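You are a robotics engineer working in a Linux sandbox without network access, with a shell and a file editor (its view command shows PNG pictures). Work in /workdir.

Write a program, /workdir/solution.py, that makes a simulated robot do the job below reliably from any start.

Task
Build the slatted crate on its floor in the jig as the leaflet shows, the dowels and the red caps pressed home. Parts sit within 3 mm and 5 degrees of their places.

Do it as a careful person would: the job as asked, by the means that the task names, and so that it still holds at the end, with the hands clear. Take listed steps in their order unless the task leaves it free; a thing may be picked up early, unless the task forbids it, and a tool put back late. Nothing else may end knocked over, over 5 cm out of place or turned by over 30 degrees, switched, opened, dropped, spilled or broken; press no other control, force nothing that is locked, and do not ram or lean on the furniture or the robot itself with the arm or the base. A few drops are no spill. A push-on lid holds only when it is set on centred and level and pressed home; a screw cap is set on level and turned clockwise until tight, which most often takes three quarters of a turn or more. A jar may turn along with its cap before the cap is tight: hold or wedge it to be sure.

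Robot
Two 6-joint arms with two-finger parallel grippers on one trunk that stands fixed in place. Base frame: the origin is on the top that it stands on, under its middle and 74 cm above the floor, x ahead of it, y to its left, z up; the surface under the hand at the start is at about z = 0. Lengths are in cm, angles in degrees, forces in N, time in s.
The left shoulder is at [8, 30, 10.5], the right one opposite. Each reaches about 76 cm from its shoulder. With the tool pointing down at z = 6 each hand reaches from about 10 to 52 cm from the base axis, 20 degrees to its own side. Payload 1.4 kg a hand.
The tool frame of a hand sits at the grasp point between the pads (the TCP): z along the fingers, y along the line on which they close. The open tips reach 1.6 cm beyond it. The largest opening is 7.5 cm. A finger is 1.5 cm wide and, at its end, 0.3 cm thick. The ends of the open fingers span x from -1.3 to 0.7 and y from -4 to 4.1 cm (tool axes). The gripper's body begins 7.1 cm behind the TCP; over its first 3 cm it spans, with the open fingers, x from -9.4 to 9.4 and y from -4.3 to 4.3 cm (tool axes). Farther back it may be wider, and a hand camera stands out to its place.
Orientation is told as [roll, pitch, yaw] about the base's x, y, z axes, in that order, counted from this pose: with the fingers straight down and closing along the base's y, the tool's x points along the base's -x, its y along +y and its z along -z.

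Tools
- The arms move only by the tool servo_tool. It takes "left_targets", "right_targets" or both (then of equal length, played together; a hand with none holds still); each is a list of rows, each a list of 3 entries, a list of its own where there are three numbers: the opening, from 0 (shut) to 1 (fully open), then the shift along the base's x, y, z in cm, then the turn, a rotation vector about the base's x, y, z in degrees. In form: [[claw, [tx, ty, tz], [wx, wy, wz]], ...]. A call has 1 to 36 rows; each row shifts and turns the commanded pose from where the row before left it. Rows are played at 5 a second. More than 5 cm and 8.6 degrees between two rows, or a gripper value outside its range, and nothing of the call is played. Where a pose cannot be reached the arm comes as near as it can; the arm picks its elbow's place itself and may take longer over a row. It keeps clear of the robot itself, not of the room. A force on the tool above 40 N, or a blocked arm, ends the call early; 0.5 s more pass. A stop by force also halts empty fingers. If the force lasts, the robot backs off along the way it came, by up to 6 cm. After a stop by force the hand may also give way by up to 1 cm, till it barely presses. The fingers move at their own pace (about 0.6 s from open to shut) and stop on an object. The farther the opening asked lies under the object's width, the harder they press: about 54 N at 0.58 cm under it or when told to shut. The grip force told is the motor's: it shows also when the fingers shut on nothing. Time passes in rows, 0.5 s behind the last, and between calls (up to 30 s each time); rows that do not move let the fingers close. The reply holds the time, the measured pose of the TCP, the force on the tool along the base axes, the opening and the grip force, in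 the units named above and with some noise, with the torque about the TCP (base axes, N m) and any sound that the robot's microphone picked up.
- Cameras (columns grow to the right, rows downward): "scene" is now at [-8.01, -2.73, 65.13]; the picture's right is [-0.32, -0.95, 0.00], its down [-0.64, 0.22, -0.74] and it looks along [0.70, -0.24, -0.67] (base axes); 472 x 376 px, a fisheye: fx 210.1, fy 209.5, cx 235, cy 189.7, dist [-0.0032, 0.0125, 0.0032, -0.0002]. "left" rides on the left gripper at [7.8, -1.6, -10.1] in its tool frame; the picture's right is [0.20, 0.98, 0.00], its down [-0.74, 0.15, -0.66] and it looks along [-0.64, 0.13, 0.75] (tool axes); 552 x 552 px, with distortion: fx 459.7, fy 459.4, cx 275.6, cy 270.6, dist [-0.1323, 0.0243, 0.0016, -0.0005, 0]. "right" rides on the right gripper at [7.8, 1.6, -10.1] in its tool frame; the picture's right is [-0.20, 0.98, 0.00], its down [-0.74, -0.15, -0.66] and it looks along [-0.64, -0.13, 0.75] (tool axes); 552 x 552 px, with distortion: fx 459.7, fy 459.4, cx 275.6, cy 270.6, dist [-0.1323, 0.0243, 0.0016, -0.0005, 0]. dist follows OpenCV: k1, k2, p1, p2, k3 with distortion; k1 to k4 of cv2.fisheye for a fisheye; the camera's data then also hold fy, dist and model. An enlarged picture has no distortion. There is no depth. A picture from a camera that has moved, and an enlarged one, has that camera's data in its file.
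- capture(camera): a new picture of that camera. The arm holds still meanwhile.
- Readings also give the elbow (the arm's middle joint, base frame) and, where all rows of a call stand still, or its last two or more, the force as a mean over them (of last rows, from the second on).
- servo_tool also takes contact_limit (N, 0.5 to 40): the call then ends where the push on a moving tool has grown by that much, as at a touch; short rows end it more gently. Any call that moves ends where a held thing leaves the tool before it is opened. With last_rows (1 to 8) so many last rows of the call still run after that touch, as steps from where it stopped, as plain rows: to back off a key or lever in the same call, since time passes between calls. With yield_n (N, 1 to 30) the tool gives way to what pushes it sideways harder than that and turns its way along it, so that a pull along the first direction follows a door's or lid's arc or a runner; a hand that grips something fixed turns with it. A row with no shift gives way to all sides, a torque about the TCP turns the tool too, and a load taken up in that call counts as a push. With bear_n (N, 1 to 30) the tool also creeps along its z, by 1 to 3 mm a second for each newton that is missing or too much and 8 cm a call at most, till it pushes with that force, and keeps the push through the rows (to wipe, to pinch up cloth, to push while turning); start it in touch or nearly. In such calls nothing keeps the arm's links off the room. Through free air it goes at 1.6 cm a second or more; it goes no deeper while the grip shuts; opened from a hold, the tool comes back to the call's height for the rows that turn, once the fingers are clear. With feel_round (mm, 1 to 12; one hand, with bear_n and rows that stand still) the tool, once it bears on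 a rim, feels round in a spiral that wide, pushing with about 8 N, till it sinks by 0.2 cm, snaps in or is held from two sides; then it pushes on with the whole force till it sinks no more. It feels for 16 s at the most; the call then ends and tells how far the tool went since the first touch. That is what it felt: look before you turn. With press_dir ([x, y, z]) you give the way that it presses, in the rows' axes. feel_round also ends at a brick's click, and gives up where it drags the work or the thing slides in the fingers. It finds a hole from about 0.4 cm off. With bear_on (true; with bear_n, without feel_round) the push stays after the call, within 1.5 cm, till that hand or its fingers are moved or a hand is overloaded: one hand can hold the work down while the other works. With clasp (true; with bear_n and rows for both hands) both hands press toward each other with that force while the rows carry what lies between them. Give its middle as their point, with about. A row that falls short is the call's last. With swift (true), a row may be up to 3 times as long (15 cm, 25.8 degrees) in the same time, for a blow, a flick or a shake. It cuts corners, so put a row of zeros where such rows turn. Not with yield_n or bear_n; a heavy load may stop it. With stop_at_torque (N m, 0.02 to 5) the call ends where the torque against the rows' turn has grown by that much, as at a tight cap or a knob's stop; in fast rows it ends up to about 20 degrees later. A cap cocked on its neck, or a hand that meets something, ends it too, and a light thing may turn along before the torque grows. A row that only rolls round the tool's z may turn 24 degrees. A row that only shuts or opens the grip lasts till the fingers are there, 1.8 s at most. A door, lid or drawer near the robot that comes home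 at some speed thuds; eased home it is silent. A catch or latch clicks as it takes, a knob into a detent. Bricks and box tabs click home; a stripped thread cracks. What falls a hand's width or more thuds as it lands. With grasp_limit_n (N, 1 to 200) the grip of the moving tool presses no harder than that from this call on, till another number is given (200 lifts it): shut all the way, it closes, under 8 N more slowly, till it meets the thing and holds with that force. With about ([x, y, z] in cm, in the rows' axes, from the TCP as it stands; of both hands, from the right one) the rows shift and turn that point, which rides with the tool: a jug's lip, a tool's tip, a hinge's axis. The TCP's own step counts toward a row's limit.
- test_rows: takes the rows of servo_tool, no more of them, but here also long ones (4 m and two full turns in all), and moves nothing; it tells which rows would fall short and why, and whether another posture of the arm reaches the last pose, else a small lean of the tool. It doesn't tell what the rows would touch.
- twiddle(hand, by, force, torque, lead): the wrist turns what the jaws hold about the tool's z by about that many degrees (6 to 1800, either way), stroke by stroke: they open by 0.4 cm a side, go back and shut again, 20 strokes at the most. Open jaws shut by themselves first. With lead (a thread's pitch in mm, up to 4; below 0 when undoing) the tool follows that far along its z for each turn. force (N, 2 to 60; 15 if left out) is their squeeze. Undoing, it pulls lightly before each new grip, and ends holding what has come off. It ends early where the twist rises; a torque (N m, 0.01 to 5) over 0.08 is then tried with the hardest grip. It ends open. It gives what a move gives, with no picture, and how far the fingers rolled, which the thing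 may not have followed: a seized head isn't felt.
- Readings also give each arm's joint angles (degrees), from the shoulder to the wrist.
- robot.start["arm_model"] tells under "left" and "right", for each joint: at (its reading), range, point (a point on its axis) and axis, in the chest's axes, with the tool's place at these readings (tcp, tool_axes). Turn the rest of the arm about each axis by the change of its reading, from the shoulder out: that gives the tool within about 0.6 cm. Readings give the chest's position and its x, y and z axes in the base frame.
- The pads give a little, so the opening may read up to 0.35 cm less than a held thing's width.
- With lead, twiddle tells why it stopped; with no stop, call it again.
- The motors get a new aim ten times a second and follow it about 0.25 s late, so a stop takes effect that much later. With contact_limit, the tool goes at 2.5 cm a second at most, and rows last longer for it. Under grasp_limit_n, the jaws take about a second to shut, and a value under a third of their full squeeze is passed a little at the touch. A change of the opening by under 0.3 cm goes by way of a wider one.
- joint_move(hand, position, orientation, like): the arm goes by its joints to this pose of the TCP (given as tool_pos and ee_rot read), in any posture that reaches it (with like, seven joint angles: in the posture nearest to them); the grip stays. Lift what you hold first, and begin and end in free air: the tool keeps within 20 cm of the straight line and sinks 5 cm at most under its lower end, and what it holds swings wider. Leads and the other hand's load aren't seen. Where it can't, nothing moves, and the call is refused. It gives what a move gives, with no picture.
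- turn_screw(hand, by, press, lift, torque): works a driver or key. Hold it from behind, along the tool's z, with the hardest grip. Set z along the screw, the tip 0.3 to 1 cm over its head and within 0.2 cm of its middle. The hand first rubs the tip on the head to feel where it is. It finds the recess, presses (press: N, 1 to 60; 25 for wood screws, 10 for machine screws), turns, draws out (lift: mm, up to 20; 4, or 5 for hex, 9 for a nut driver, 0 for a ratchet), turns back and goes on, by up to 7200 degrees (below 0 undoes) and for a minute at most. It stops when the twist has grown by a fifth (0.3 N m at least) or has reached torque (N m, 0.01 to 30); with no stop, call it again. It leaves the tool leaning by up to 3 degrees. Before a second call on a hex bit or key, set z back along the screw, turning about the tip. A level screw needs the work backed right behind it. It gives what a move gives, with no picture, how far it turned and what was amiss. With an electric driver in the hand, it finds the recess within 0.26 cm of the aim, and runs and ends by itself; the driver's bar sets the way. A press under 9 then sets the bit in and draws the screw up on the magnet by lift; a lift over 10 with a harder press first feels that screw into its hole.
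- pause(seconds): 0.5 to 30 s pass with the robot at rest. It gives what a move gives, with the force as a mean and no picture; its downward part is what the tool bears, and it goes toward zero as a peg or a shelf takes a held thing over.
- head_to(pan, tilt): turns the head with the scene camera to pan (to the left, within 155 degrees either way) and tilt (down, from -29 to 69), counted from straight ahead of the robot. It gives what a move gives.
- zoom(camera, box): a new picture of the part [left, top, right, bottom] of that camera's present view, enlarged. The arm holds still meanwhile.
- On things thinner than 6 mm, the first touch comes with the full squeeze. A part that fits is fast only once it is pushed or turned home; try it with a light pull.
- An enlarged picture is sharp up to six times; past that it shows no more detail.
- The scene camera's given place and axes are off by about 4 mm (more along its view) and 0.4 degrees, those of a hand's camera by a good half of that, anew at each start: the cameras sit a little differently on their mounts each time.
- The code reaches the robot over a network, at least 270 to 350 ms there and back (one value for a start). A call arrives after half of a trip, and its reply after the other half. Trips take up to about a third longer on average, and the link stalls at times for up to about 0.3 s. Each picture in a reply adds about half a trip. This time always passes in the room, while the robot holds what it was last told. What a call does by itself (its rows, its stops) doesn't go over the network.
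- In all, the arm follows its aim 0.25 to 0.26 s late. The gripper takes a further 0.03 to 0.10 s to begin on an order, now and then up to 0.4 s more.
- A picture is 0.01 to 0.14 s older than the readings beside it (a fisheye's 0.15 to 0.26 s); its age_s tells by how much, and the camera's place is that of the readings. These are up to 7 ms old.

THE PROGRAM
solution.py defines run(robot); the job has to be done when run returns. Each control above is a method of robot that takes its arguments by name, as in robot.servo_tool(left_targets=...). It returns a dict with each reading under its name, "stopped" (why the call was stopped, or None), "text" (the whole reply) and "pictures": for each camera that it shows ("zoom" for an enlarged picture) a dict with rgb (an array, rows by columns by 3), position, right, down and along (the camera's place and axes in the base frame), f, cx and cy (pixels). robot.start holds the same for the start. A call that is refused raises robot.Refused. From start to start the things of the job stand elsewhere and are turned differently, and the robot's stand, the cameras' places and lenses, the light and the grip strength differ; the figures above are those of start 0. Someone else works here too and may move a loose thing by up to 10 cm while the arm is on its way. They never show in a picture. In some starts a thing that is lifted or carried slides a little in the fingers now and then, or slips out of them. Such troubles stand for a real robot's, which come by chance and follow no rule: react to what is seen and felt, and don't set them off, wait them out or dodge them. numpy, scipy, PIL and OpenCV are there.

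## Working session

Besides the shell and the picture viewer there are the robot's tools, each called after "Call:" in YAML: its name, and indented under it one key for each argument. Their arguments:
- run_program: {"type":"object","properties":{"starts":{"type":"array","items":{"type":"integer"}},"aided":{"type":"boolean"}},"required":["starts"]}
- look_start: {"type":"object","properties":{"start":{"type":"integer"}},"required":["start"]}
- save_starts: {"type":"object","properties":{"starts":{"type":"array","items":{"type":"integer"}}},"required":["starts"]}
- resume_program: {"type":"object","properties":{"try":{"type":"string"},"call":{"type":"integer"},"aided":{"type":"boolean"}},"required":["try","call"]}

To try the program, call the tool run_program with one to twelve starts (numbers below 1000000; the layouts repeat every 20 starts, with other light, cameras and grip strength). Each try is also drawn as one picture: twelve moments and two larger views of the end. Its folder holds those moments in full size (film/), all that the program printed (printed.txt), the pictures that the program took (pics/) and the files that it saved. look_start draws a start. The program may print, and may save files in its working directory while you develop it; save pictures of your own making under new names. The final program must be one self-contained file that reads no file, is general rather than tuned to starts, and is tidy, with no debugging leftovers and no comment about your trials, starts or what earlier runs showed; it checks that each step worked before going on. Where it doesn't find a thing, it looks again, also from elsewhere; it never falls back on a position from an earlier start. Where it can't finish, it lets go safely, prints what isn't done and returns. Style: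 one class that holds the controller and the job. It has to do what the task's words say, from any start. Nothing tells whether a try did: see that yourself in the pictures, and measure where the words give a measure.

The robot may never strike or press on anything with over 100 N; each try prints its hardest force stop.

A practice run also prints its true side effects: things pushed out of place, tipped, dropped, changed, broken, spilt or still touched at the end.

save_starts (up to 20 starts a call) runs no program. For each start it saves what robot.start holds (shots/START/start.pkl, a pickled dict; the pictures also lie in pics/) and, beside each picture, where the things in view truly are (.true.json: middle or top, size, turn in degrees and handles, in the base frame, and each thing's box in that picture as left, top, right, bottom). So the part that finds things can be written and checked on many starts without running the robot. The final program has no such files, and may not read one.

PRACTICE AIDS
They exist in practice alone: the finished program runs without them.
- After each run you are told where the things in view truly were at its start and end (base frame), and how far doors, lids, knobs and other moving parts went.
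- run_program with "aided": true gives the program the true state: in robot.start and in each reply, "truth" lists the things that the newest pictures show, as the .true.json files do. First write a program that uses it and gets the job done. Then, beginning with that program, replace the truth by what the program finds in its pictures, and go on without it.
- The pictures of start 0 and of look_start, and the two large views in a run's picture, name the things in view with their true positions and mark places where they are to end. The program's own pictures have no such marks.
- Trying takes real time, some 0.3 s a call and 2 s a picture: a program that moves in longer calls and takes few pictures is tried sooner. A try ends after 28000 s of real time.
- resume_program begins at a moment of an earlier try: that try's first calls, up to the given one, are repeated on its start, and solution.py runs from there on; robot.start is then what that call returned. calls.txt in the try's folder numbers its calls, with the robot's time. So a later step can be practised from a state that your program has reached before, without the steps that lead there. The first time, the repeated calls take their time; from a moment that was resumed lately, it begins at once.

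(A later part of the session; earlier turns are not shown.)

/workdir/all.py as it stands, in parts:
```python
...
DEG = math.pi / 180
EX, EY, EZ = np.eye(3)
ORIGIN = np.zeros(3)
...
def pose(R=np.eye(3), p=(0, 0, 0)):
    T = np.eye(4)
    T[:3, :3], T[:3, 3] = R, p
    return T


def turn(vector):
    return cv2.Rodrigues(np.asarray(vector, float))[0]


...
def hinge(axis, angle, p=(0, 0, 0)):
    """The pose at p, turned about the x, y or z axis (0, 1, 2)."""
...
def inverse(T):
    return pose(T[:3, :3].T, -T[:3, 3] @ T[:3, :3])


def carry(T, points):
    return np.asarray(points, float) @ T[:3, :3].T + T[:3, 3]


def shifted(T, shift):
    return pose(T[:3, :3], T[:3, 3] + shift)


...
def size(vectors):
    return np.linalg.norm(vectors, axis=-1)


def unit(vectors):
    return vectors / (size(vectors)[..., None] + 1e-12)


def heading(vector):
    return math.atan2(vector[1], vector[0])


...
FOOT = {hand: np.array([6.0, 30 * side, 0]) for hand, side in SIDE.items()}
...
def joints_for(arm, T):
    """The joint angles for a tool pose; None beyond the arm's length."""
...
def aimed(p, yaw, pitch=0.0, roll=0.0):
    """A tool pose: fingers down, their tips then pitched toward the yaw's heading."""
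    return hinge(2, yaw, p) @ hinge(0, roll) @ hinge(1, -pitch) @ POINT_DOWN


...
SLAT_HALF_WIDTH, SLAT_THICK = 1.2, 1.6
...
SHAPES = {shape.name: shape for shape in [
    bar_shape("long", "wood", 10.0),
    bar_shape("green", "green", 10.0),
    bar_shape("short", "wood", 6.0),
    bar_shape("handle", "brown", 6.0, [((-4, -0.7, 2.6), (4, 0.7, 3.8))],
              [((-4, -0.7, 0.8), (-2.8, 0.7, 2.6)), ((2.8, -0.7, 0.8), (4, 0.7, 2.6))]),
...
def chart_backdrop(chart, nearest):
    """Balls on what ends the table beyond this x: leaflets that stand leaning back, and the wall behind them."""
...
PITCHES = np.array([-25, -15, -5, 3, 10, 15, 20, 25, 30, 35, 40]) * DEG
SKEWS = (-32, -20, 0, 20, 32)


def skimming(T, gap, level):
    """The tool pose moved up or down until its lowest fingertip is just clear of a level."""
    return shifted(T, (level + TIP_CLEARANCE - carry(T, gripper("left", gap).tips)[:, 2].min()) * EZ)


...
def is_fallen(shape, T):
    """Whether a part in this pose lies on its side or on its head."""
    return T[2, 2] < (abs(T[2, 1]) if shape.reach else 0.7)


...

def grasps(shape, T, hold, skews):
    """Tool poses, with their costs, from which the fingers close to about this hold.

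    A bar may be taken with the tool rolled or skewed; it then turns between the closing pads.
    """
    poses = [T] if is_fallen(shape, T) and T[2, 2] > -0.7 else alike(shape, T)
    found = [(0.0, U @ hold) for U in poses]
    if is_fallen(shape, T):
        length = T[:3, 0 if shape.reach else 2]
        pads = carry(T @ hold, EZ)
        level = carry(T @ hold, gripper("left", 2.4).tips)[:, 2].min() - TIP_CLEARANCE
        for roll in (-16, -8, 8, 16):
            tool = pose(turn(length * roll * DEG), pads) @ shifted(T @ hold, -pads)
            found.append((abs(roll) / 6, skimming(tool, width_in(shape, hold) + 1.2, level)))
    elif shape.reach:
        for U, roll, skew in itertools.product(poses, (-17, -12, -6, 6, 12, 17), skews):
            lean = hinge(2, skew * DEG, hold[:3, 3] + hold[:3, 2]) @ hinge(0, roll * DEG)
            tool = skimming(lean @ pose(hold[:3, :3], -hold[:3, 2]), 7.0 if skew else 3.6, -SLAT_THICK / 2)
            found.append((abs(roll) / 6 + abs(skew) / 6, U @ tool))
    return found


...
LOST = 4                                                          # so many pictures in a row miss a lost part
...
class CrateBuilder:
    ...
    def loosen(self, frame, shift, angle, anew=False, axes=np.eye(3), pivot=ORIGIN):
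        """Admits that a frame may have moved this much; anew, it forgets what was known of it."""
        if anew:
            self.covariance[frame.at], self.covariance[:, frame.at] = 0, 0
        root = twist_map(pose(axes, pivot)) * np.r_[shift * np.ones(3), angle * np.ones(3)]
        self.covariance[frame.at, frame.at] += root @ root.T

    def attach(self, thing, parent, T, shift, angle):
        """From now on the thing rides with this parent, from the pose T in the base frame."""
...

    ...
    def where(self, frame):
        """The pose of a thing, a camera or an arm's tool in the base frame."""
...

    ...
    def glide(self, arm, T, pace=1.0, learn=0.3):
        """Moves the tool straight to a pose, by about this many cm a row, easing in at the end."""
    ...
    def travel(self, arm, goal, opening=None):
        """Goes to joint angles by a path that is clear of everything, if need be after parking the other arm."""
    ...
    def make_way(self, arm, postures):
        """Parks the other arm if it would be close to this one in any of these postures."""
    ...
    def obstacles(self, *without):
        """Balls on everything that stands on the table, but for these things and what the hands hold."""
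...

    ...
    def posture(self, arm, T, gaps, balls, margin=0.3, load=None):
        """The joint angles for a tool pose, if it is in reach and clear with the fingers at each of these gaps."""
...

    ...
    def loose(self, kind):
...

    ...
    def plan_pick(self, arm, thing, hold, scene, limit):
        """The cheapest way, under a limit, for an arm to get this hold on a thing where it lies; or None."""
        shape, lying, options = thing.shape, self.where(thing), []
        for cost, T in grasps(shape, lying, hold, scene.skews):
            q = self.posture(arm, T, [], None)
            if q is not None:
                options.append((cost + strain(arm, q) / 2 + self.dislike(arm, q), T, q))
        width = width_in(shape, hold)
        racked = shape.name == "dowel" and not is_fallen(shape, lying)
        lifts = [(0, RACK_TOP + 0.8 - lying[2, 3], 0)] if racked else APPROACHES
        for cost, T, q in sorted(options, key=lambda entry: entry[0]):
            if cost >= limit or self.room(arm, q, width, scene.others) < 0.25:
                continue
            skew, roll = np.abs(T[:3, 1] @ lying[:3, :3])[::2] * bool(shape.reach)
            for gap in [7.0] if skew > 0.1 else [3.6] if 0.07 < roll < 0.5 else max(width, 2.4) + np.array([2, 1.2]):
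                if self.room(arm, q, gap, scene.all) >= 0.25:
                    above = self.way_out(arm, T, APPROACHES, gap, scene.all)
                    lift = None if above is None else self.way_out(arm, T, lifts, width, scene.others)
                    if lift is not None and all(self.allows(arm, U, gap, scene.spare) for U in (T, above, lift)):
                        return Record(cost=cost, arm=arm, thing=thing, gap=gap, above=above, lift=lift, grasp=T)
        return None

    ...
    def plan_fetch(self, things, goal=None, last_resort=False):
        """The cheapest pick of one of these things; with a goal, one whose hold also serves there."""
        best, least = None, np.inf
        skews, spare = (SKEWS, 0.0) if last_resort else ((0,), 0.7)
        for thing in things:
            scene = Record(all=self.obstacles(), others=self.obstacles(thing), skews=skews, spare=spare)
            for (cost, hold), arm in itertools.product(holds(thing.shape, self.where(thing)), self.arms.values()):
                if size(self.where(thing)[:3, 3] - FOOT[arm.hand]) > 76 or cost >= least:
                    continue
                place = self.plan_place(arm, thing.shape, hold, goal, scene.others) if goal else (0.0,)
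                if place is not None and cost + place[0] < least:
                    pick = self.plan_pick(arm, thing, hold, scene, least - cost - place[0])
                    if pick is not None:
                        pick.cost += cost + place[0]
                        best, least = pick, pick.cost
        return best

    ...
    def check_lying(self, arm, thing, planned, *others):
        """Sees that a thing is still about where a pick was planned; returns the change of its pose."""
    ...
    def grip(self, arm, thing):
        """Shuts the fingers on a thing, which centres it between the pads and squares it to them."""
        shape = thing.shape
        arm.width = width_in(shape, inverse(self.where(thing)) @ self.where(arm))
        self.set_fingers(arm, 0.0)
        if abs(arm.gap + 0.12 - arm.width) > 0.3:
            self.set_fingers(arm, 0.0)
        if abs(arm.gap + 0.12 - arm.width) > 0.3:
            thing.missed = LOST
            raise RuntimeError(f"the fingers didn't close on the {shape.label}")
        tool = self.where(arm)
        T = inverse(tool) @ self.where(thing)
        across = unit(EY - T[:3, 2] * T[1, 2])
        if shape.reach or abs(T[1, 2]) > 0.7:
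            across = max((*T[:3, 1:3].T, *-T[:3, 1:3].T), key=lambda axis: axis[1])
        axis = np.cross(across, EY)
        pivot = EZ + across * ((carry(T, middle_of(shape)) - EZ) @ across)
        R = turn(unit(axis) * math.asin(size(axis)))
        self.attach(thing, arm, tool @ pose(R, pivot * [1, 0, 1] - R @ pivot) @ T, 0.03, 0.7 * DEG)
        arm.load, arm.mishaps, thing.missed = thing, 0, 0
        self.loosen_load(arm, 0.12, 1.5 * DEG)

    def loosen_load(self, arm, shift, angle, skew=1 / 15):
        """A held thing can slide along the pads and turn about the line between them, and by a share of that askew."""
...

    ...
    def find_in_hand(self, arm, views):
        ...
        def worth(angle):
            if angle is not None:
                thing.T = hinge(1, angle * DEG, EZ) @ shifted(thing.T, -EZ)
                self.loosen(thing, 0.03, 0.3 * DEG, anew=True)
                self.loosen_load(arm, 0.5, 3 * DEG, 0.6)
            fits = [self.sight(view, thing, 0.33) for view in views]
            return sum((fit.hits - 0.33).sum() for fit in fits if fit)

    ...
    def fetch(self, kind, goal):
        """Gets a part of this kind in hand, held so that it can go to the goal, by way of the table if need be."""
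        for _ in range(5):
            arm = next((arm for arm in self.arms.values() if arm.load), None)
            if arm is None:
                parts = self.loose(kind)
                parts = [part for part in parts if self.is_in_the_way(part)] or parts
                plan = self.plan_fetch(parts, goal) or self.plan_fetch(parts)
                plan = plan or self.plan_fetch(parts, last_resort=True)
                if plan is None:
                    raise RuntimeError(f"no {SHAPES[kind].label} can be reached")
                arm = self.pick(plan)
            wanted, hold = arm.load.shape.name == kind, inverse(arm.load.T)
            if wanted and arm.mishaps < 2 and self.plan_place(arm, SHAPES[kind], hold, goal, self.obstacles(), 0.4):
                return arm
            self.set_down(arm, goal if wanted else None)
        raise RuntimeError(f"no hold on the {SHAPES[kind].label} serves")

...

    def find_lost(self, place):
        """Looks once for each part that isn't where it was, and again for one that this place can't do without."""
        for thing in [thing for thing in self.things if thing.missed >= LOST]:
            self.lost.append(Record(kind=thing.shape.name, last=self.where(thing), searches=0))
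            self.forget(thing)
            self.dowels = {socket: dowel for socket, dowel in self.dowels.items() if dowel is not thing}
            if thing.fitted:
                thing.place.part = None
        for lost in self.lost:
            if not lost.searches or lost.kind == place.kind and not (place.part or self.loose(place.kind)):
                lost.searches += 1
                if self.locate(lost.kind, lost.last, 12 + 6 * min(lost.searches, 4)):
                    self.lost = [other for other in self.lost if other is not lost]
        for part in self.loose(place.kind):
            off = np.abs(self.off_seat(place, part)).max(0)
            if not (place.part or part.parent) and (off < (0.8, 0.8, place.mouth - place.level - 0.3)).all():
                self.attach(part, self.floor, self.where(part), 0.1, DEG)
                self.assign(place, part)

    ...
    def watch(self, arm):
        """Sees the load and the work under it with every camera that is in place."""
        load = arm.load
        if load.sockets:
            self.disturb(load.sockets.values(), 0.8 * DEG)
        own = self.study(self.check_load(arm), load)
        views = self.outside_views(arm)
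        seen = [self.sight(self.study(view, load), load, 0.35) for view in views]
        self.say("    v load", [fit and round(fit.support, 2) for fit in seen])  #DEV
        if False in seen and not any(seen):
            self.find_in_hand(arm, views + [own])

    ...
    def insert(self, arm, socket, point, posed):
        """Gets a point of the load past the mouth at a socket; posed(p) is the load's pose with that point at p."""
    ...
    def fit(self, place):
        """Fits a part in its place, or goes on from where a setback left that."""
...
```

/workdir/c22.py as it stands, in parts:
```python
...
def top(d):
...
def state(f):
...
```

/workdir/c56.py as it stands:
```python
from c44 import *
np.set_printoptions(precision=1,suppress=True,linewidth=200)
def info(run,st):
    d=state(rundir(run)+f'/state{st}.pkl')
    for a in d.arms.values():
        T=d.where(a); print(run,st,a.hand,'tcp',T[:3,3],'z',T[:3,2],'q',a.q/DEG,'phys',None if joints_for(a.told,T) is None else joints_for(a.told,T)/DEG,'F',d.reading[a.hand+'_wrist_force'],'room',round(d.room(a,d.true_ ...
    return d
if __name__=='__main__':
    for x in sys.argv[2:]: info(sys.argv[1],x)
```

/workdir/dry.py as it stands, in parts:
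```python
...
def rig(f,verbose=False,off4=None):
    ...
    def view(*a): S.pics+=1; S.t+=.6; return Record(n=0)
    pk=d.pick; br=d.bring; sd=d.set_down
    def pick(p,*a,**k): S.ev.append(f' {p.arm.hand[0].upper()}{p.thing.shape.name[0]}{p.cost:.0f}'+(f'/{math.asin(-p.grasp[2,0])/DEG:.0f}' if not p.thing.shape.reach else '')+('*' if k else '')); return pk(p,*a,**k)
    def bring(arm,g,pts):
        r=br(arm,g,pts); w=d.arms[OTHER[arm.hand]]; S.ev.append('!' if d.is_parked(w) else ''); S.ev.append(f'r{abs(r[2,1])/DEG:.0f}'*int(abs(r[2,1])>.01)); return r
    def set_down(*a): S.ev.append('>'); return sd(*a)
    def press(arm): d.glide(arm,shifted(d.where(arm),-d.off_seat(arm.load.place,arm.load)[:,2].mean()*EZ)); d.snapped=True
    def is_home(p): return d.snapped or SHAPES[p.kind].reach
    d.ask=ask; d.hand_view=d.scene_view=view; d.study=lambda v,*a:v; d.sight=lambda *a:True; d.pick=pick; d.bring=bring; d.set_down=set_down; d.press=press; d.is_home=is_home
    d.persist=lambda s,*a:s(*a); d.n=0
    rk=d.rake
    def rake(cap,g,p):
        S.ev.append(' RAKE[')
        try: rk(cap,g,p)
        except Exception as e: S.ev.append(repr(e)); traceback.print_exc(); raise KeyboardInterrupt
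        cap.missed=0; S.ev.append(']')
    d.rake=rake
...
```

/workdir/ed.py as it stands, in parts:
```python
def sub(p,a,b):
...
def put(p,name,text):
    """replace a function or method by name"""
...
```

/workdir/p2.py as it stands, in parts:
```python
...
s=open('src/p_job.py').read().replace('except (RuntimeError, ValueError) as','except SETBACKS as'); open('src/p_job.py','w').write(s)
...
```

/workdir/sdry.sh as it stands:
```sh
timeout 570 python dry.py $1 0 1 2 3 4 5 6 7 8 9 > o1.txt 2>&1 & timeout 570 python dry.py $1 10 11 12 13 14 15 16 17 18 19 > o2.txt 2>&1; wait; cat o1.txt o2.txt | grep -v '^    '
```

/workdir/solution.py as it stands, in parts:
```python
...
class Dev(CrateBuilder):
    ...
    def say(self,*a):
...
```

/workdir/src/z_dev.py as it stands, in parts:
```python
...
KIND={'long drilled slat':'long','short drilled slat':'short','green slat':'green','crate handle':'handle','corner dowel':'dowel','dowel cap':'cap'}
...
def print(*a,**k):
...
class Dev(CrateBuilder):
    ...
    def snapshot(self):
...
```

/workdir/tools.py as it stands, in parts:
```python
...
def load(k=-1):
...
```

```bash
cd /workdir && cat > c65.py <<'E'
from rp import *
import re
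O=[]
for r in sorted(sum((glob.glob(f'runs/{p}*') for p in sys.argv[1:]),[])):
    L=pickle.load(open(r+'/log.pkl','rb')); T=open(r+'/log.txt').read().splitlines()
    for i,l in enumerate(T):
        m=re.match(r'(\d+) pick (\w+) (long|short|green|handle) \[(.*?)\].*gap (\S+) at \[(.*?)\] pitch/roll \[(.*?)\]',l)
        if not m: continue
        n=int(m[1]); h=m[2]; pr=np.array(m[7].split(),float)
        if abs(pr[1])<3: continue
        k=next((k for k in range(n+1,min(n+20,len(L)-1)) if L[k][3].get(h+'_finger_gap',9)<2.6),None)
        if k is None or 'truth' not in L[k+1][3]: continue
        nx=next((x for x in T[i+1:] if re.match(r'\d+ (insert|set_down|pick)',x)),None)
        def rp(j):
            R=L[j][3]; P=next(L[m_][3] for m_ in range(j,0,-1) if h+'_tool_pos' in L[m_][3]); c=[t for t in R['truth'] if KIND.get(t['name'])==m[3]]
            if not c: return None
            t=min(c,key=lambda t:size(np.array(t['centre'])-P[h+'_tool_pos'])); H=np.ptp(t['foot_top_z']); s=t['size']; a=t['tilt']*DEG
            ph=np.linspace(0,1,50)*a; ro=np.sqrt(a*a-ph*ph); e=np.abs(s[0]*np.sin(ph)+2.4*np.sin(ro)+s[2]*math.cos(a)-H); b=e.argmin(); return f"r{ro[b]/DEG:.0f}p{ph[b]/DEG:.0f}g{P[h+'_finger_gap']}"
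        O.append((abs(round(pr[1])),m[3],r[-3:],n,'gap',m[5],'pitch',round(pr[0]),rp(k),rp(k+1),nx and nx.split()[1],nx and rp(int(nx.split()[0]))))
for o in sorted(O,key=lambda o:o[:4]): print(*o)
E
python c65.py 018 021 022
```

```text
6 green 218 1202 gap 3.6 pitch 15 r1p0g2.32 r2p0g2.32 None None
6 green 318 580 gap 3.6 pitch 20 r0p0g2.33 r0p0g2.33 insert r5p1g2.33
6 handle 208 848 gap 3.6 pitch 10 r3p0g2.3 r10p1g2.3 pick r0p0g4.6
6 handle 308 775 gap 3.6 pitch 15 r3p0g2.3 r8p1g2.3 insert r1p0g2.3
6 handle 311 885 gap 3.6 pitch 15 r4p0g2.31 r6p5g2.31 insert r0p0g2.31
6 long 208 747 gap 3.6 pitch 20 r3p0g2.3 r6p3g2.3 set_down r6p3g2.3
6 long 308 690 gap 3.6 pitch 15 r1p0g2.3 r5p3g2.3 insert r7p1g2.3
6 long 319 692 gap 3.6 pitch 10 r2p0g2.33 r6p3g2.33 insert r3p0g2.33
6 short 208 659 gap 3.6 pitch 40 r9p0g2.3 r9p4g2.3 pick r0p0g4.58
6 short 301 579 gap 3.6 pitch 35 r8p0g2.29 r12p2g2.29 insert r0p0g2.28
6 short 311 430 gap 3.6 pitch 15 r1p0g2.33 r7p2g2.31 insert r4p0g2.31
6 short 314 697 gap 3.6 pitch 25 r1p0g2.31 r5p13g2.31 insert r13p1g2.35
6 short 315 454 gap 3.6 pitch 20 r0p0g2.33 r1p5g2.32 insert r4p0g2.31
12 handle 216 1094 gap 7.0 pitch 39 r13p0g2.27 r16p3g2.27 pick r0p0g4.58
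12 long 217 846 gap 3.6 pitch 34 r16p0g2.3 r18p3g2.3 pick r0p0g4.58
12 long 309 934 gap 3.6 pitch 10 r1p0g2.39 r5p3g2.36 insert r7p1g2.36
12 long 311 786 gap 3.6 pitch 15 r0p0g2.39 r1p0g2.37 insert r7p0g2.31
12 long 313 697 gap 3.6 pitch 10 r6p0g2.32 r10p3g2.32 insert r6p0g2.32
12 short 204 612 gap 3.6 pitch 34 r4p0g2.34 r8p2g2.34 pick r0p0g4.58
12 short 319 546 gap 3.6 pitch 10 r0p0g2.39 r1p0g2.39 insert r9p0g2.36
17 handle 301 769 gap 3.6 pitch 19 r9p0g2.31 r9p1g2.31 insert r7p0g2.3
17 handle 305 819 gap 3.6 pitch 10 r6p0g2.38 r6p0g2.36 insert r9p0g2.36
17 long 317 734 gap 3.6 pitch 24 r0p0g0.0 r0p0g0.0 pick r0p0g7.49
17 short 304 670 gap 3.6 pitch 33 r1p0g2.36 r4p3g2.36 insert r14p1g2.32
17 short 306 653 gap 3.6 pitch 38 r9p0g2.31 r12p3g2.3 insert r7p0g2.3
17 short 309 868 gap 3.6 pitch 29 r1p0g2.39 r7p1g2.36 insert r13p1g2.33
18 long 317 751 gap 3.6 pitch 33 r3p0g2.35 r6p3g2.35 insert r14p3g2.33
```

```bash
cd /workdir && cat > /tmp/e5.py <<'E'
import sys; sys.path.insert(0,'/workdir')
from ed import *
sub('n_','''        """Shuts the fingers on a thing, which centres it between the pads and squares it to them."""''','''        """Shuts the fingers on a thing, which centres it between the pads and squares it, but for a bar's roll."""''')
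sub('n_','''        R = turn(unit(axis) * math.asin(size(axis)))
        self.attach(thing, arm, tool @ pose(R, pivot * [1, 0, 1] - R @ pivot) @ T, 0.03, 0.7 * DEG)
''','''        swing = unit(axis) * math.asin(size(axis))
        roll = swing @ T[:3, 0] if shape.reach else 0.0
        R = turn(swing - 0.6 * roll * T[:3, 0])
        self.attach(thing, arm, tool @ pose(R, pivot * [1, 0, 1] - R @ pivot) @ T, 0.03 + abs(roll) / 3, 0.7 * DEG)
        self.loosen(thing, 0, 0.35 * roll * EX)
''')
put('n_','loosen_load','''    def loosen_load(self, arm, shift, angle, skew=0.07):
        """A held thing can slide along the pads and turn about the line between them; askew, it turns any way."""
        T = arm.load.T
        skew += 4 * min(abs(T[1, 2]), size(T[1, :2]))
        self.loosen(arm.load, (shift, 0.003, shift), (angle * skew, angle, angle * skew),
                    axes=T[:3, :3].T, pivot=carry(inverse(T), 0.7 * EZ))
''')
sub('n_','''                self.loosen(thing, 0.03, 0.3 * DEG, anew=True)
                self.loosen_load(arm, 0.5, 3 * DEG, 0.6)
''','''                self.loosen(thing, 0.06, (0.3 + 4 * EX * bool(thing.shape.reach)) * DEG, anew=True)
                self.loosen_load(arm, 0.5, 3 * DEG, 0.5)
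''')
sub('e_','''SKEWS = (-32, -20, 0, 20, 32)
''','''SLIGHT_LEANS = [(-6, 0), (6, 0)]                                  # the tool's roll and skew against a bar, in degrees
STEEP_LEANS = SLIGHT_LEANS + [(-12, 0), (12, 0)]
ALL_LEANS = STEEP_LEANS + [(-17, 0), (17, 0), *itertools.product((-10, -5, 0, 5, 10), (-32, -20, 20, 32))]
''')
sub('e_','def grasps(shape, T, hold, skews):','def grasps(shape, T, hold, leans):')
sub('e_','''A bar may be taken with the tool rolled or skewed; it then turns between the closing pads.''','''A bar may be taken with the tool rolled or skewed, which reaches farther but holds it less surely.''')
sub('e_','''        for U, roll, skew in itertools.product(poses, (-17, -12, -6, 6, 12, 17), skews):
            lean = hinge(2, skew * DEG, hold[:3, 3] + hold[:3, 2]) @ hinge(0, roll * DEG)
            tool = skimming(lean @ pose(hold[:3, :3], -hold[:3, 2]), 7.0 if skew else 3.6, -SLAT_THICK / 2)
            found.append((abs(roll) / 6 + abs(skew) / 6, U @ tool))
''','''        for U, (roll, skew) in itertools.product(poses, leans):
            lean = hinge(2, skew * DEG, hold[:3, 3] + hold[:3, 2]) @ hinge(0, roll * DEG)
            level = -SLAT_THICK / 2 - abs(roll) / 150
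            tool = skimming(lean @ pose(hold[:3, :3], -hold[:3, 2]), 7.0 if skew else 3.6, level)
            found.append((abs(roll) / 4 + abs(skew) / 6, U @ tool))
''')
sub('n_','hold, scene.skews)','hold, scene.leans)')
sub('n_','''        skews, spare = (SKEWS, 0.0) if last_resort else ((0,), 0.7)
''','''        leans, spare = (ALL_LEANS, 0.0) if last_resort else (SLIGHT_LEANS if goal else STEEP_LEANS, 0.7)
''')
sub('n_','skews=skews, spare=spare)','leans=leans, spare=spare)')
E
python /tmp/e5.py; python c64.py 2>&1 | sed 's/np.float64//g' | grep -v "in hand" | awk 'NR%4!=2'
```

```text
022_start304 [710, 711, 712]
  est [30.7 15.1 13.4] 1 tilt 8.9 true [30.6, 15.0, 13.4] -179.0 8
   [('right', (0.71), 107), ('scene', (0.63), 15), ('left', (0.7), 61)] 2.9
022_start314 [723, 724, 725]
  est [34.7 29.9 15.3] 175 tilt 11.4 true [34.7, 29.9, 15.4] -5.0 13
   [('right', (0.73), 42), ('scene', (0.61), 85), ('left', (0.54), 46)] 2.8
022_start314 [719, 721]
  est [34.3 29.7 14.6] 173 tilt 12.2 true [33.9, 29.3, 15.3] -7.0 12
   [('scene', (0.63), 82), ('left', (0.19), 50)] 1.8
022_start303 [288, 290]
  est [ 29.3 -10.   10. ] 75 tilt 1.8 true [29.3, -10.0, 9.9] -14.0 2
   [('scene', (0.69), 58), ('right', (0.35), 61)] 2.2
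022_start311 [273, 275]
  est [29.4 -9.9 10.1] -105 tilt 2.7 true [29.4, -10.0, 9.9] -15.0 3
   [('scene', (0.74), 57), ('right', (0.35), 62)] 2.3
021_start301 [780, 782]
  est [ 37.  -13.6   7. ] 69 tilt 8.8 true [37.1, -13.5, 7.0] 70.0 9
   [('left', (0.6), 77)] 1.9
022_start305 [836, 838]
  est [ 35.2 -29.9  17.2] 179 tilt 9.3 true [35.2, -29.9, 17.2] 179.0 9
   [('scene', (0.63), 108), ('right', (0.63), 76)] 2.3
022_start309 [486, 487, 488]
  est [40.1 29.7 15.6] 91 tilt 25.8 true [40.1, 29.7, 15.6] 91.0 26
   [('right', (0.72), 43), ('scene', (0.64), 71), ('left', (0.42), 14)] 2.7
022_start309 [486, 488]
  est [40.1 29.7 15.6] 91 tilt 25.9 true [40.1, 29.7, 15.6] 91.0 26
   [('scene', (0.65), 71), ('left', (0.4), 14)] 1.7
```

```bash
cd /workdir && sh sdry.sh
```

```text
Traceback (most recent call last):
  File "/workdir/dry.py", line 45, in <module>
  File "/workdir/dry.py", line 39, in dry
  File "/workdir/all.py", line 2642, in assemble
  File "/workdir/dry.py", line 28, in <lambda>
  File "/workdir/src/z_dev.py", line 72, in g
  File "/workdir/all.py", line 2589, in fit
  File "/workdir/all.py", line 2485, in deliver
  File "/workdir/dry.py", line 23, in bring
  File "/workdir/all.py", line 2395, in bring
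  File "/workdir/all.py", line 2383, in watch
AttributeError: 'bool' object has no attribute 'support'
Traceback (most recent call last):
  File "/workdir/dry.py", line 45, in <module>
  File "/workdir/dry.py", line 39, in dry
  File "/workdir/all.py", line 2642, in assemble
  File "/workdir/dry.py", line 28, in <lambda>
  File "/workdir/src/z_dev.py", line 72, in g
  File "/workdir/all.py", line 2589, in fit
  File "/workdir/all.py", line 2485, in deliver
  File "/workdir/dry.py", line 23, in bring
  File "/workdir/all.py", line 2395, in bring
  File "/workdir/all.py", line 2383, in watch
AttributeError: 'bool' object has no attribute 'support'
```

```bash
cd /workdir && python - <<'E'
from ed import *
sub('p_','''        if False in seen and not any(seen):
            self.find_in_hand''','''        if max((fit.support if fit else 0.0 for fit in seen if fit is not None), default=1.0) < 0.5:
            self.find_in_hand''')
s=open('dry.py').read().replace("d.sight=lambda *a:True","d.sight=lambda *a:Record(support=1)"); open('dry.py','w').write(s)
E
sh sdry.sh
```

```text
/st_0 ok t 1256 calls 345 pics 324 cpu 16  Rd1/20 Rd0/10 Rd0/10 Rd0/10 Rl2 Ll2 Rs2 Rs1 Rg2 Lg3 Rs2 Rs2 Rl3 Ll3 Rh2 Rh1??????? Rc3/25?? Rc2/20*??? Rc0/10??? Rc2/15??? Rc0/10
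/st_1 ok t 1381 calls 378 pics 338 cpu 19 ??? RAKE[ Ll3???>]??? Ld3/53 Ld0/10*?????? Rd2/40???!??? Ld0/10*??? Rd1/20 Rd0/10 Ll3 Ll1??? Ls0?????? Rs2??? Lg3 Lg1 Ls4 Rs2 Ll3 Ll1 Lh6 Rh2?????? Lc0/15?????? Rc3/25 Rc2/20* Lc0/10??? Lc2/15???
/st_2 ok t 1245 calls 344 pics 319 cpu 12  Rd0/10 Rd0/10 Rd0/10 Rd0/10?????? Rl2??? Rl2 Rs1 Rs0 Rg2 Rg3????????? Rs2??? Rs3 Rl3 Rl4 Rh2 Rh4 Rc1/15 Rc0/10??? Rc1/10??? Rc0/10
/st_3 ok t 1411 calls 378 pics 331 cpu 25  RAKE[ Ll5>]?????? Rd2/35??? Ld0/10*? Rd1/20? Rd0/10 Rd0/10 Ll3 Ll2???? Ls1?????? Rs1?????? Rg2??? Lg2 Rs4! Rs1 Ll3 Ll2 Rh4! Rh2 Lc1/20?????? Rc1/15??? Rc4/30 Lc0/10* Rc4/40 Rc0/10*
/st_4 ok t 1488 calls 401 pics 341 cpu 18  RAKE[ Ll10>] Ld1/20 Ld2/20 Ld2/25 Ld0/10* Rd2/25!??? Ld0/10*??? Ll3r2 Ll3? Ls0? Ls1 Lg3r2 RAKE[ Ll12>] Lg3 Ls0 Ls8 Ll3r2 Ll3 Lh0 Lh1 Lc0/10?????? Lc1/10????????? Lc1/10?????? Lc1/10???
/st_5 ok t 1262 calls 344 pics 318 cpu 11  Rd0/10 Rd0/10 Rd0/10 Rd0/10 Rl1 Rl1??? Rs1??? Rs0 Rg2 Rg3 Rs1 Rs0 Rl2 Rl3 Rh1??? Rh6???? Rc1/15? Rc0/10? Rc1/10 Rc0/10
/st_6 ok t 1348 calls 378 pics 338 cpu 18  RAKE[ Ll5>] Ld2/34 Ld0/10* Ld2/40??? Ld0/10*??? Rd2/40 Ld0/10* Rd1/20! Ll2r2 Ll1 Ls0 Ls1 Lg3r2 Lg1 Ls1 Ls8 Ll3r2 Ll2 Lh0 Rh4??? Lc0/10?????? Lc1/15?????? Lc0/10??? Lc2/15
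/st_7 ok t 1343 calls 367 pics 333 cpu 14  Ld2/35 Ld0/10* Ld2/40??? Ld0/10*??? Rd2/35 Ld0/10* Rd1/20??? Ll2??? Ll1??? Ls0??? Ls1 Lg2 Lg1 Ls0 Ls2 Ll2 Ll1 Lh4??? Rh5???r2 Lc0/10?????? Lc1/15?????? Lc0/10??? Lc1/10
/st_8 ok t 1394 calls 385 pics 345 cpu 21  RAKE[ Ll3>] RAKE[ Ll4>] Ld1/14 Ld1/14 Ld2/24 Ld0/10* Ld2/29 Ld0/10* Ll4r2 Ll3 Ls0 Ls0 Lg4r2 Lg3 Ls1 Ls4 Ll4r2 Ll6 Lh0 Lh3??? Lc0/10????????? Lc0/10????????? Lc0/10?????? Lc0/10???
/st_9 ok t 1404 calls 381 pics 336 cpu 18  RAKE[ Ll6>] Ld0/10 Ld1/14 Ld1/19 Ld2/29 Ld0/10* Ll3r2 Ll2?????? Ls0?????? Ls1????????? Lg3???r2 Lg4 Ls1 Rs2> Ls0 Ll3r2 Ll6 Lh1 Lh2??? Lc0/10??? Lc0/10?????? Lc0/10??? Lc1/10
st_10 ok t 1248 calls 343 pics 319 cpu 13  Rd0/10 Rd0/10 Rd0/10 Rd0/10? Rl2?r2 Rl1 Rs1??? Rs0??? Rg3r2 Rg3 Rs1 Rs2 Rl3 Rl5 Rh1 Rh1 Rc1/15??? Rc0/10?????? Rc1/10??? Rc1/10
st_11 ok t 1271 calls 343 pics 315 cpu 16 ????????? Rd2/35??? Ld0/10*? Rd1/20 Rd0/10? Rd0/10? Rl3 Ll1???? Ls3??? Rs0 Lg3 Lg1?????? Rs4???! Rs1 Ll3 Ll1 Rh3! Rh3?????? Lc1/15?????? Rc1/10??? Lc1/10??? Rc1/10???
st_12 ok t 1411 calls 386 pics 344 cpu 23  RAKE[ Ll4>]? RAKE[ Rl4>] Rd2/25 Ld1/15* Rd0/10 Rd0/10 Rd0/10 Rl2 Ll2 Rs2 Rs1 Rg3 Lg2 Rs2 Rs1 Rl4 Ll3 Rh2 Rh2?????? Lc3/30??? Lc2/20*??? Rc1/15??? Lc2/20??? Rc1/10???
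st_13 ok t 1262 calls 344 pics 319 cpu 11  Ld0/10 Ld1/15 Ld1/20 Ld2/25? Ll3?r2 Ll2??? Ls0??? Ls0 Lg3r2 Lg2 Ls1 Ls1 Ll3r2 Ll5 Lh2 Lh8??? Lc0/10??? Lc0/10??? Lc0/10??? Lc1/10
st_14 ok t 1353 calls 377 pics 341 cpu 15  RAKE[ Ll6>] Ld2/35 Ld0/10* Ld2/40??? Ld0/10*??? Rd2/40 Ld0/10* Rd1/20 Ll3r2 Ll2 Ls0 Ls2 Lg3r2 Lg2??? Ls3??? Rs4 Ll3r2 Ll2?????? Lh1??? Lh3 Lc0/10??? Lc1/15????????? Lc0/10?????? Lc1/10???
st_15 ok t 1211 calls 336 pics 315 cpu 12  Rd0/10 Rd0/10 Rd0/10 Rd1/15 Rl4r2?????? Rl2????????? Rs1?????? Rs0??? Rg4r2 Rg3 Rs3 Rs4 Rl4 Ll4! Rh1 Rh3 Rc1/20 Rc0/15??? Rc1/10??? Rc1/10
st_16 ok t 1240 calls 334 pics 319 cpu 13  Ld0/10 Ld0/9 Ld0/9 Ld1/14 Ll4r2 Ll2??? Ls1??? Ls0 Lg4r2 Lg3 Ls1??? Ls2??? Ll4 Ll5 Lh1 Lh10 Lc1/20?????? Lc1/15??? Lc2/15 Lc1/15
st_17 ok t 1249 calls 343 pics 324 cpu 13  Ld1/15 Ld1/15 Ld1/20 Ld2/30??? Ld0/10*??? Ll5r4 Ll3r2 Ls0 Ls0 Lg5r4 Lg4r2 Ls1 Ls3 Ll5r4 Ll12??? Lh1??? Lh2????????? Lc1/15????????? Lc1/15??? Lc0/10??? Lc1/10
st_18 ok t 1315 calls 348 pics 323 cpu 15 ?????? Rd3/36??? Ld0/10*? Rd1/21 Rd0/11 Rd0/11 Ll4 Ll2 Ls2 Rs1 Lg4 Lg3 Rs4 Rs3 Ll4 Ll2?????? Rh4??? Rh4????????? Lc1/20?????? Rc1/15??? Lc1/10??? Rc1/15
st_19 ok t 1354 calls 369 pics 332 cpu 19  RAKE[ Ll7>] Ld0/9 Ld1/14 Ld1/19 Ld2/24 Ll2 Ll2? Ls0? Ls0? Lg3 Lg2 Ls3 Rs2> Ls0 Ll4 Ll6 Lh0 Lh2??? Lc0/10?????? Lc0/10?????? Lc1/10??? Lc1/10???
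```

```bash
cd /workdir && cat > /tmp/e6.py <<'E'
import sys; sys.path.insert(0,'/workdir')
from ed import *
import glob
for f in glob.glob('/workdir/src/*.py'):
    s=open(f).read(); open(f,'w').write(s.replace('mishaps','doubts'))
sub('n_','arm.load, arm.doubts, thing.missed = thing, 0, 0','arm.load, arm.doubts, thing.missed = thing, 2 * (abs(roll) > 9 * DEG), 0')
sub('n_','''                if plan is None:
                    raise RuntimeError(f"no {SHAPES[kind].label} can be reached")
''','''                if plan is None:
                    self.drag_nearer(parts)
                    raise RuntimeError(f"no {SHAPES[kind].label} was within reach")
''')
sub('o_','''    def find_lost(self, place):''','''    def plan_drag(self, arm, bar, end):
        """The cost and the tool's track for drawing a bar toward an arm with the shut fingertips in one hole."""
        hole, balls = carry(self.where(bar), (end * bar.shape.reach, 0, SLAT_THICK / 2 - 0.3)), self.obstacles(bar)
        taken = KDTree(np.r_[balls[balls[:, 2] < 4, :2], self.unsafe[:, :2]])
        outward, options = heading(hole - FOOT[arm.hand]), []
        for aside, length, pitch in itertools.product(range(-75, 76, 15), (10, 7, 5), (10, 20, 30, 36, 41, 45, 48)):
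            way = -length * hinge(2, outward + aside * DEG)[:3, 0]
            swept = np.linspace(hole + np.outer(np.linspace(0.3, 1.2, 8), way), self.where(bar)[:3, 3] + way / 3, 5)
            room = taken.query(swept[..., :2])[0].min()
            T = aimed(ORIGIN, outward, pitch * DEG)
            T = shifted(T, hole - carry(T, (0.65, 0, 1.65)))
            track = [shifted(T, shift) for shift in (1.8 * EZ, ORIGIN, way / 2, way, way + 3 * EZ)]
            options.append((abs(aside) / 40 + pitch / 30 - length / 4 + max(0.0, 3.5 - room), track))
        for cost, track in sorted(options, key=lambda entry: entry[0]):
            if all(self.posture(arm, T, [0.0], balls) is not None for T in track):
                return cost, track
        return np.inf, None

    def drag_nearer(self, parts):
        """Draws a bar that no grasp reaches over the table, after which it has to be looked for."""
        bars = [part for part in parts if part.shape.reach and not is_fallen(part.shape, self.where(part))]
        plans = [(*self.plan_drag(arm, bar, end), arm, bar)
                 for bar, arm, end in itertools.product(bars, self.arms.values(), (1, -1))]
        _, track, arm, bar = min(plans, key=lambda plan: plan[0], default=[None] * 4)
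        if track is not None:
            self.say("drag", arm.hand, track[1][:3, 3], track[-2][:3, 3], joints_for(arm, track[1]) / DEG)  #DEV
            self.make_way(arm, [joints_for(arm, T) for T in track])
            self.travel(arm, joints_for(arm, track[0]), 0.0)
            change = self.check_lying(arm, bar, self.where(bar))
            bar.missed = LOST
            for T in track[1:]:
                self.glide(arm, change @ T, 0.5, learn=0)

    def find_lost(self, place):''')
E
python /tmp/e6.py; cat > /tmp/t.py <<'E'
import sys; sys.path.insert(0,'/workdir')
from c56 import *
d=state('/workdir/runs/022_start315/state753.pkl'); t,b,F=pickle.load(open('/workdir/v/ch_022_start315.pkl','rb'))
d.clutter=np.r_[d.clutter[d.clutter[:,3]==.8],chart_backdrop(Record(tint=t.astype(np.float32)),F[0,3]+15)]
P=d.loose('short'); print([(p.T[:3,3],p.T[:3,0],p.missed) for p in P],d.lost)
p=d.plan_fetch(P,last_resort=True); print(p and (p.cost,p.grasp))
for a in d.arms.values():
  for e in (1,-1):
    c,tr=d.plan_drag(a,P[0],e); print(a.hand,e,c,tr and (tr[1][:3,3],tr[1][:3,2],tr[-2][:3,3],joints_for(a,tr[1])/DEG))
open('/workdir/v/r315.pkl','wb').write(d.snapshot())
E
python /tmp/t.py
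```

```text
[(array([ 69.6, -37. ,   0.7]), array([-0.1, -1. , -0. ]), 0)] []
None
left 1 inf None
left -1 inf None
right 1 1.9587260880306516 (array([ 68.5, -42.8,   2.8]), array([ 0.7, -0.1, -0.7]), array([ 67.9, -32.8,   2.8]), array([-11.1,  62. ,  46.6,  24.8,  90.4,   0.2]))
right -1 2.7281668141071203 (array([ 69.3, -31. ,   2.9]), array([ 0.7, -0. , -0.7]), array([ 59.7, -28.2,   2.9]), array([-0.7, 64.8, 39.3, 32.3, 90. ,  0.2]))Traceback (most recent call last):
  File "/tmp/t.py", line 10, in <module>
    open('/workdir/v/r315.pkl','wb').write(d.snapshot())
                                           ~~~~~~~~~~^^
  File "/workdir/src/z_dev.py", line 45, in snapshot
    s=pickle.dumps(d); self.head.wide_view=w
AttributeError: Can't get local object 'state.<locals>.<lambda>'
```

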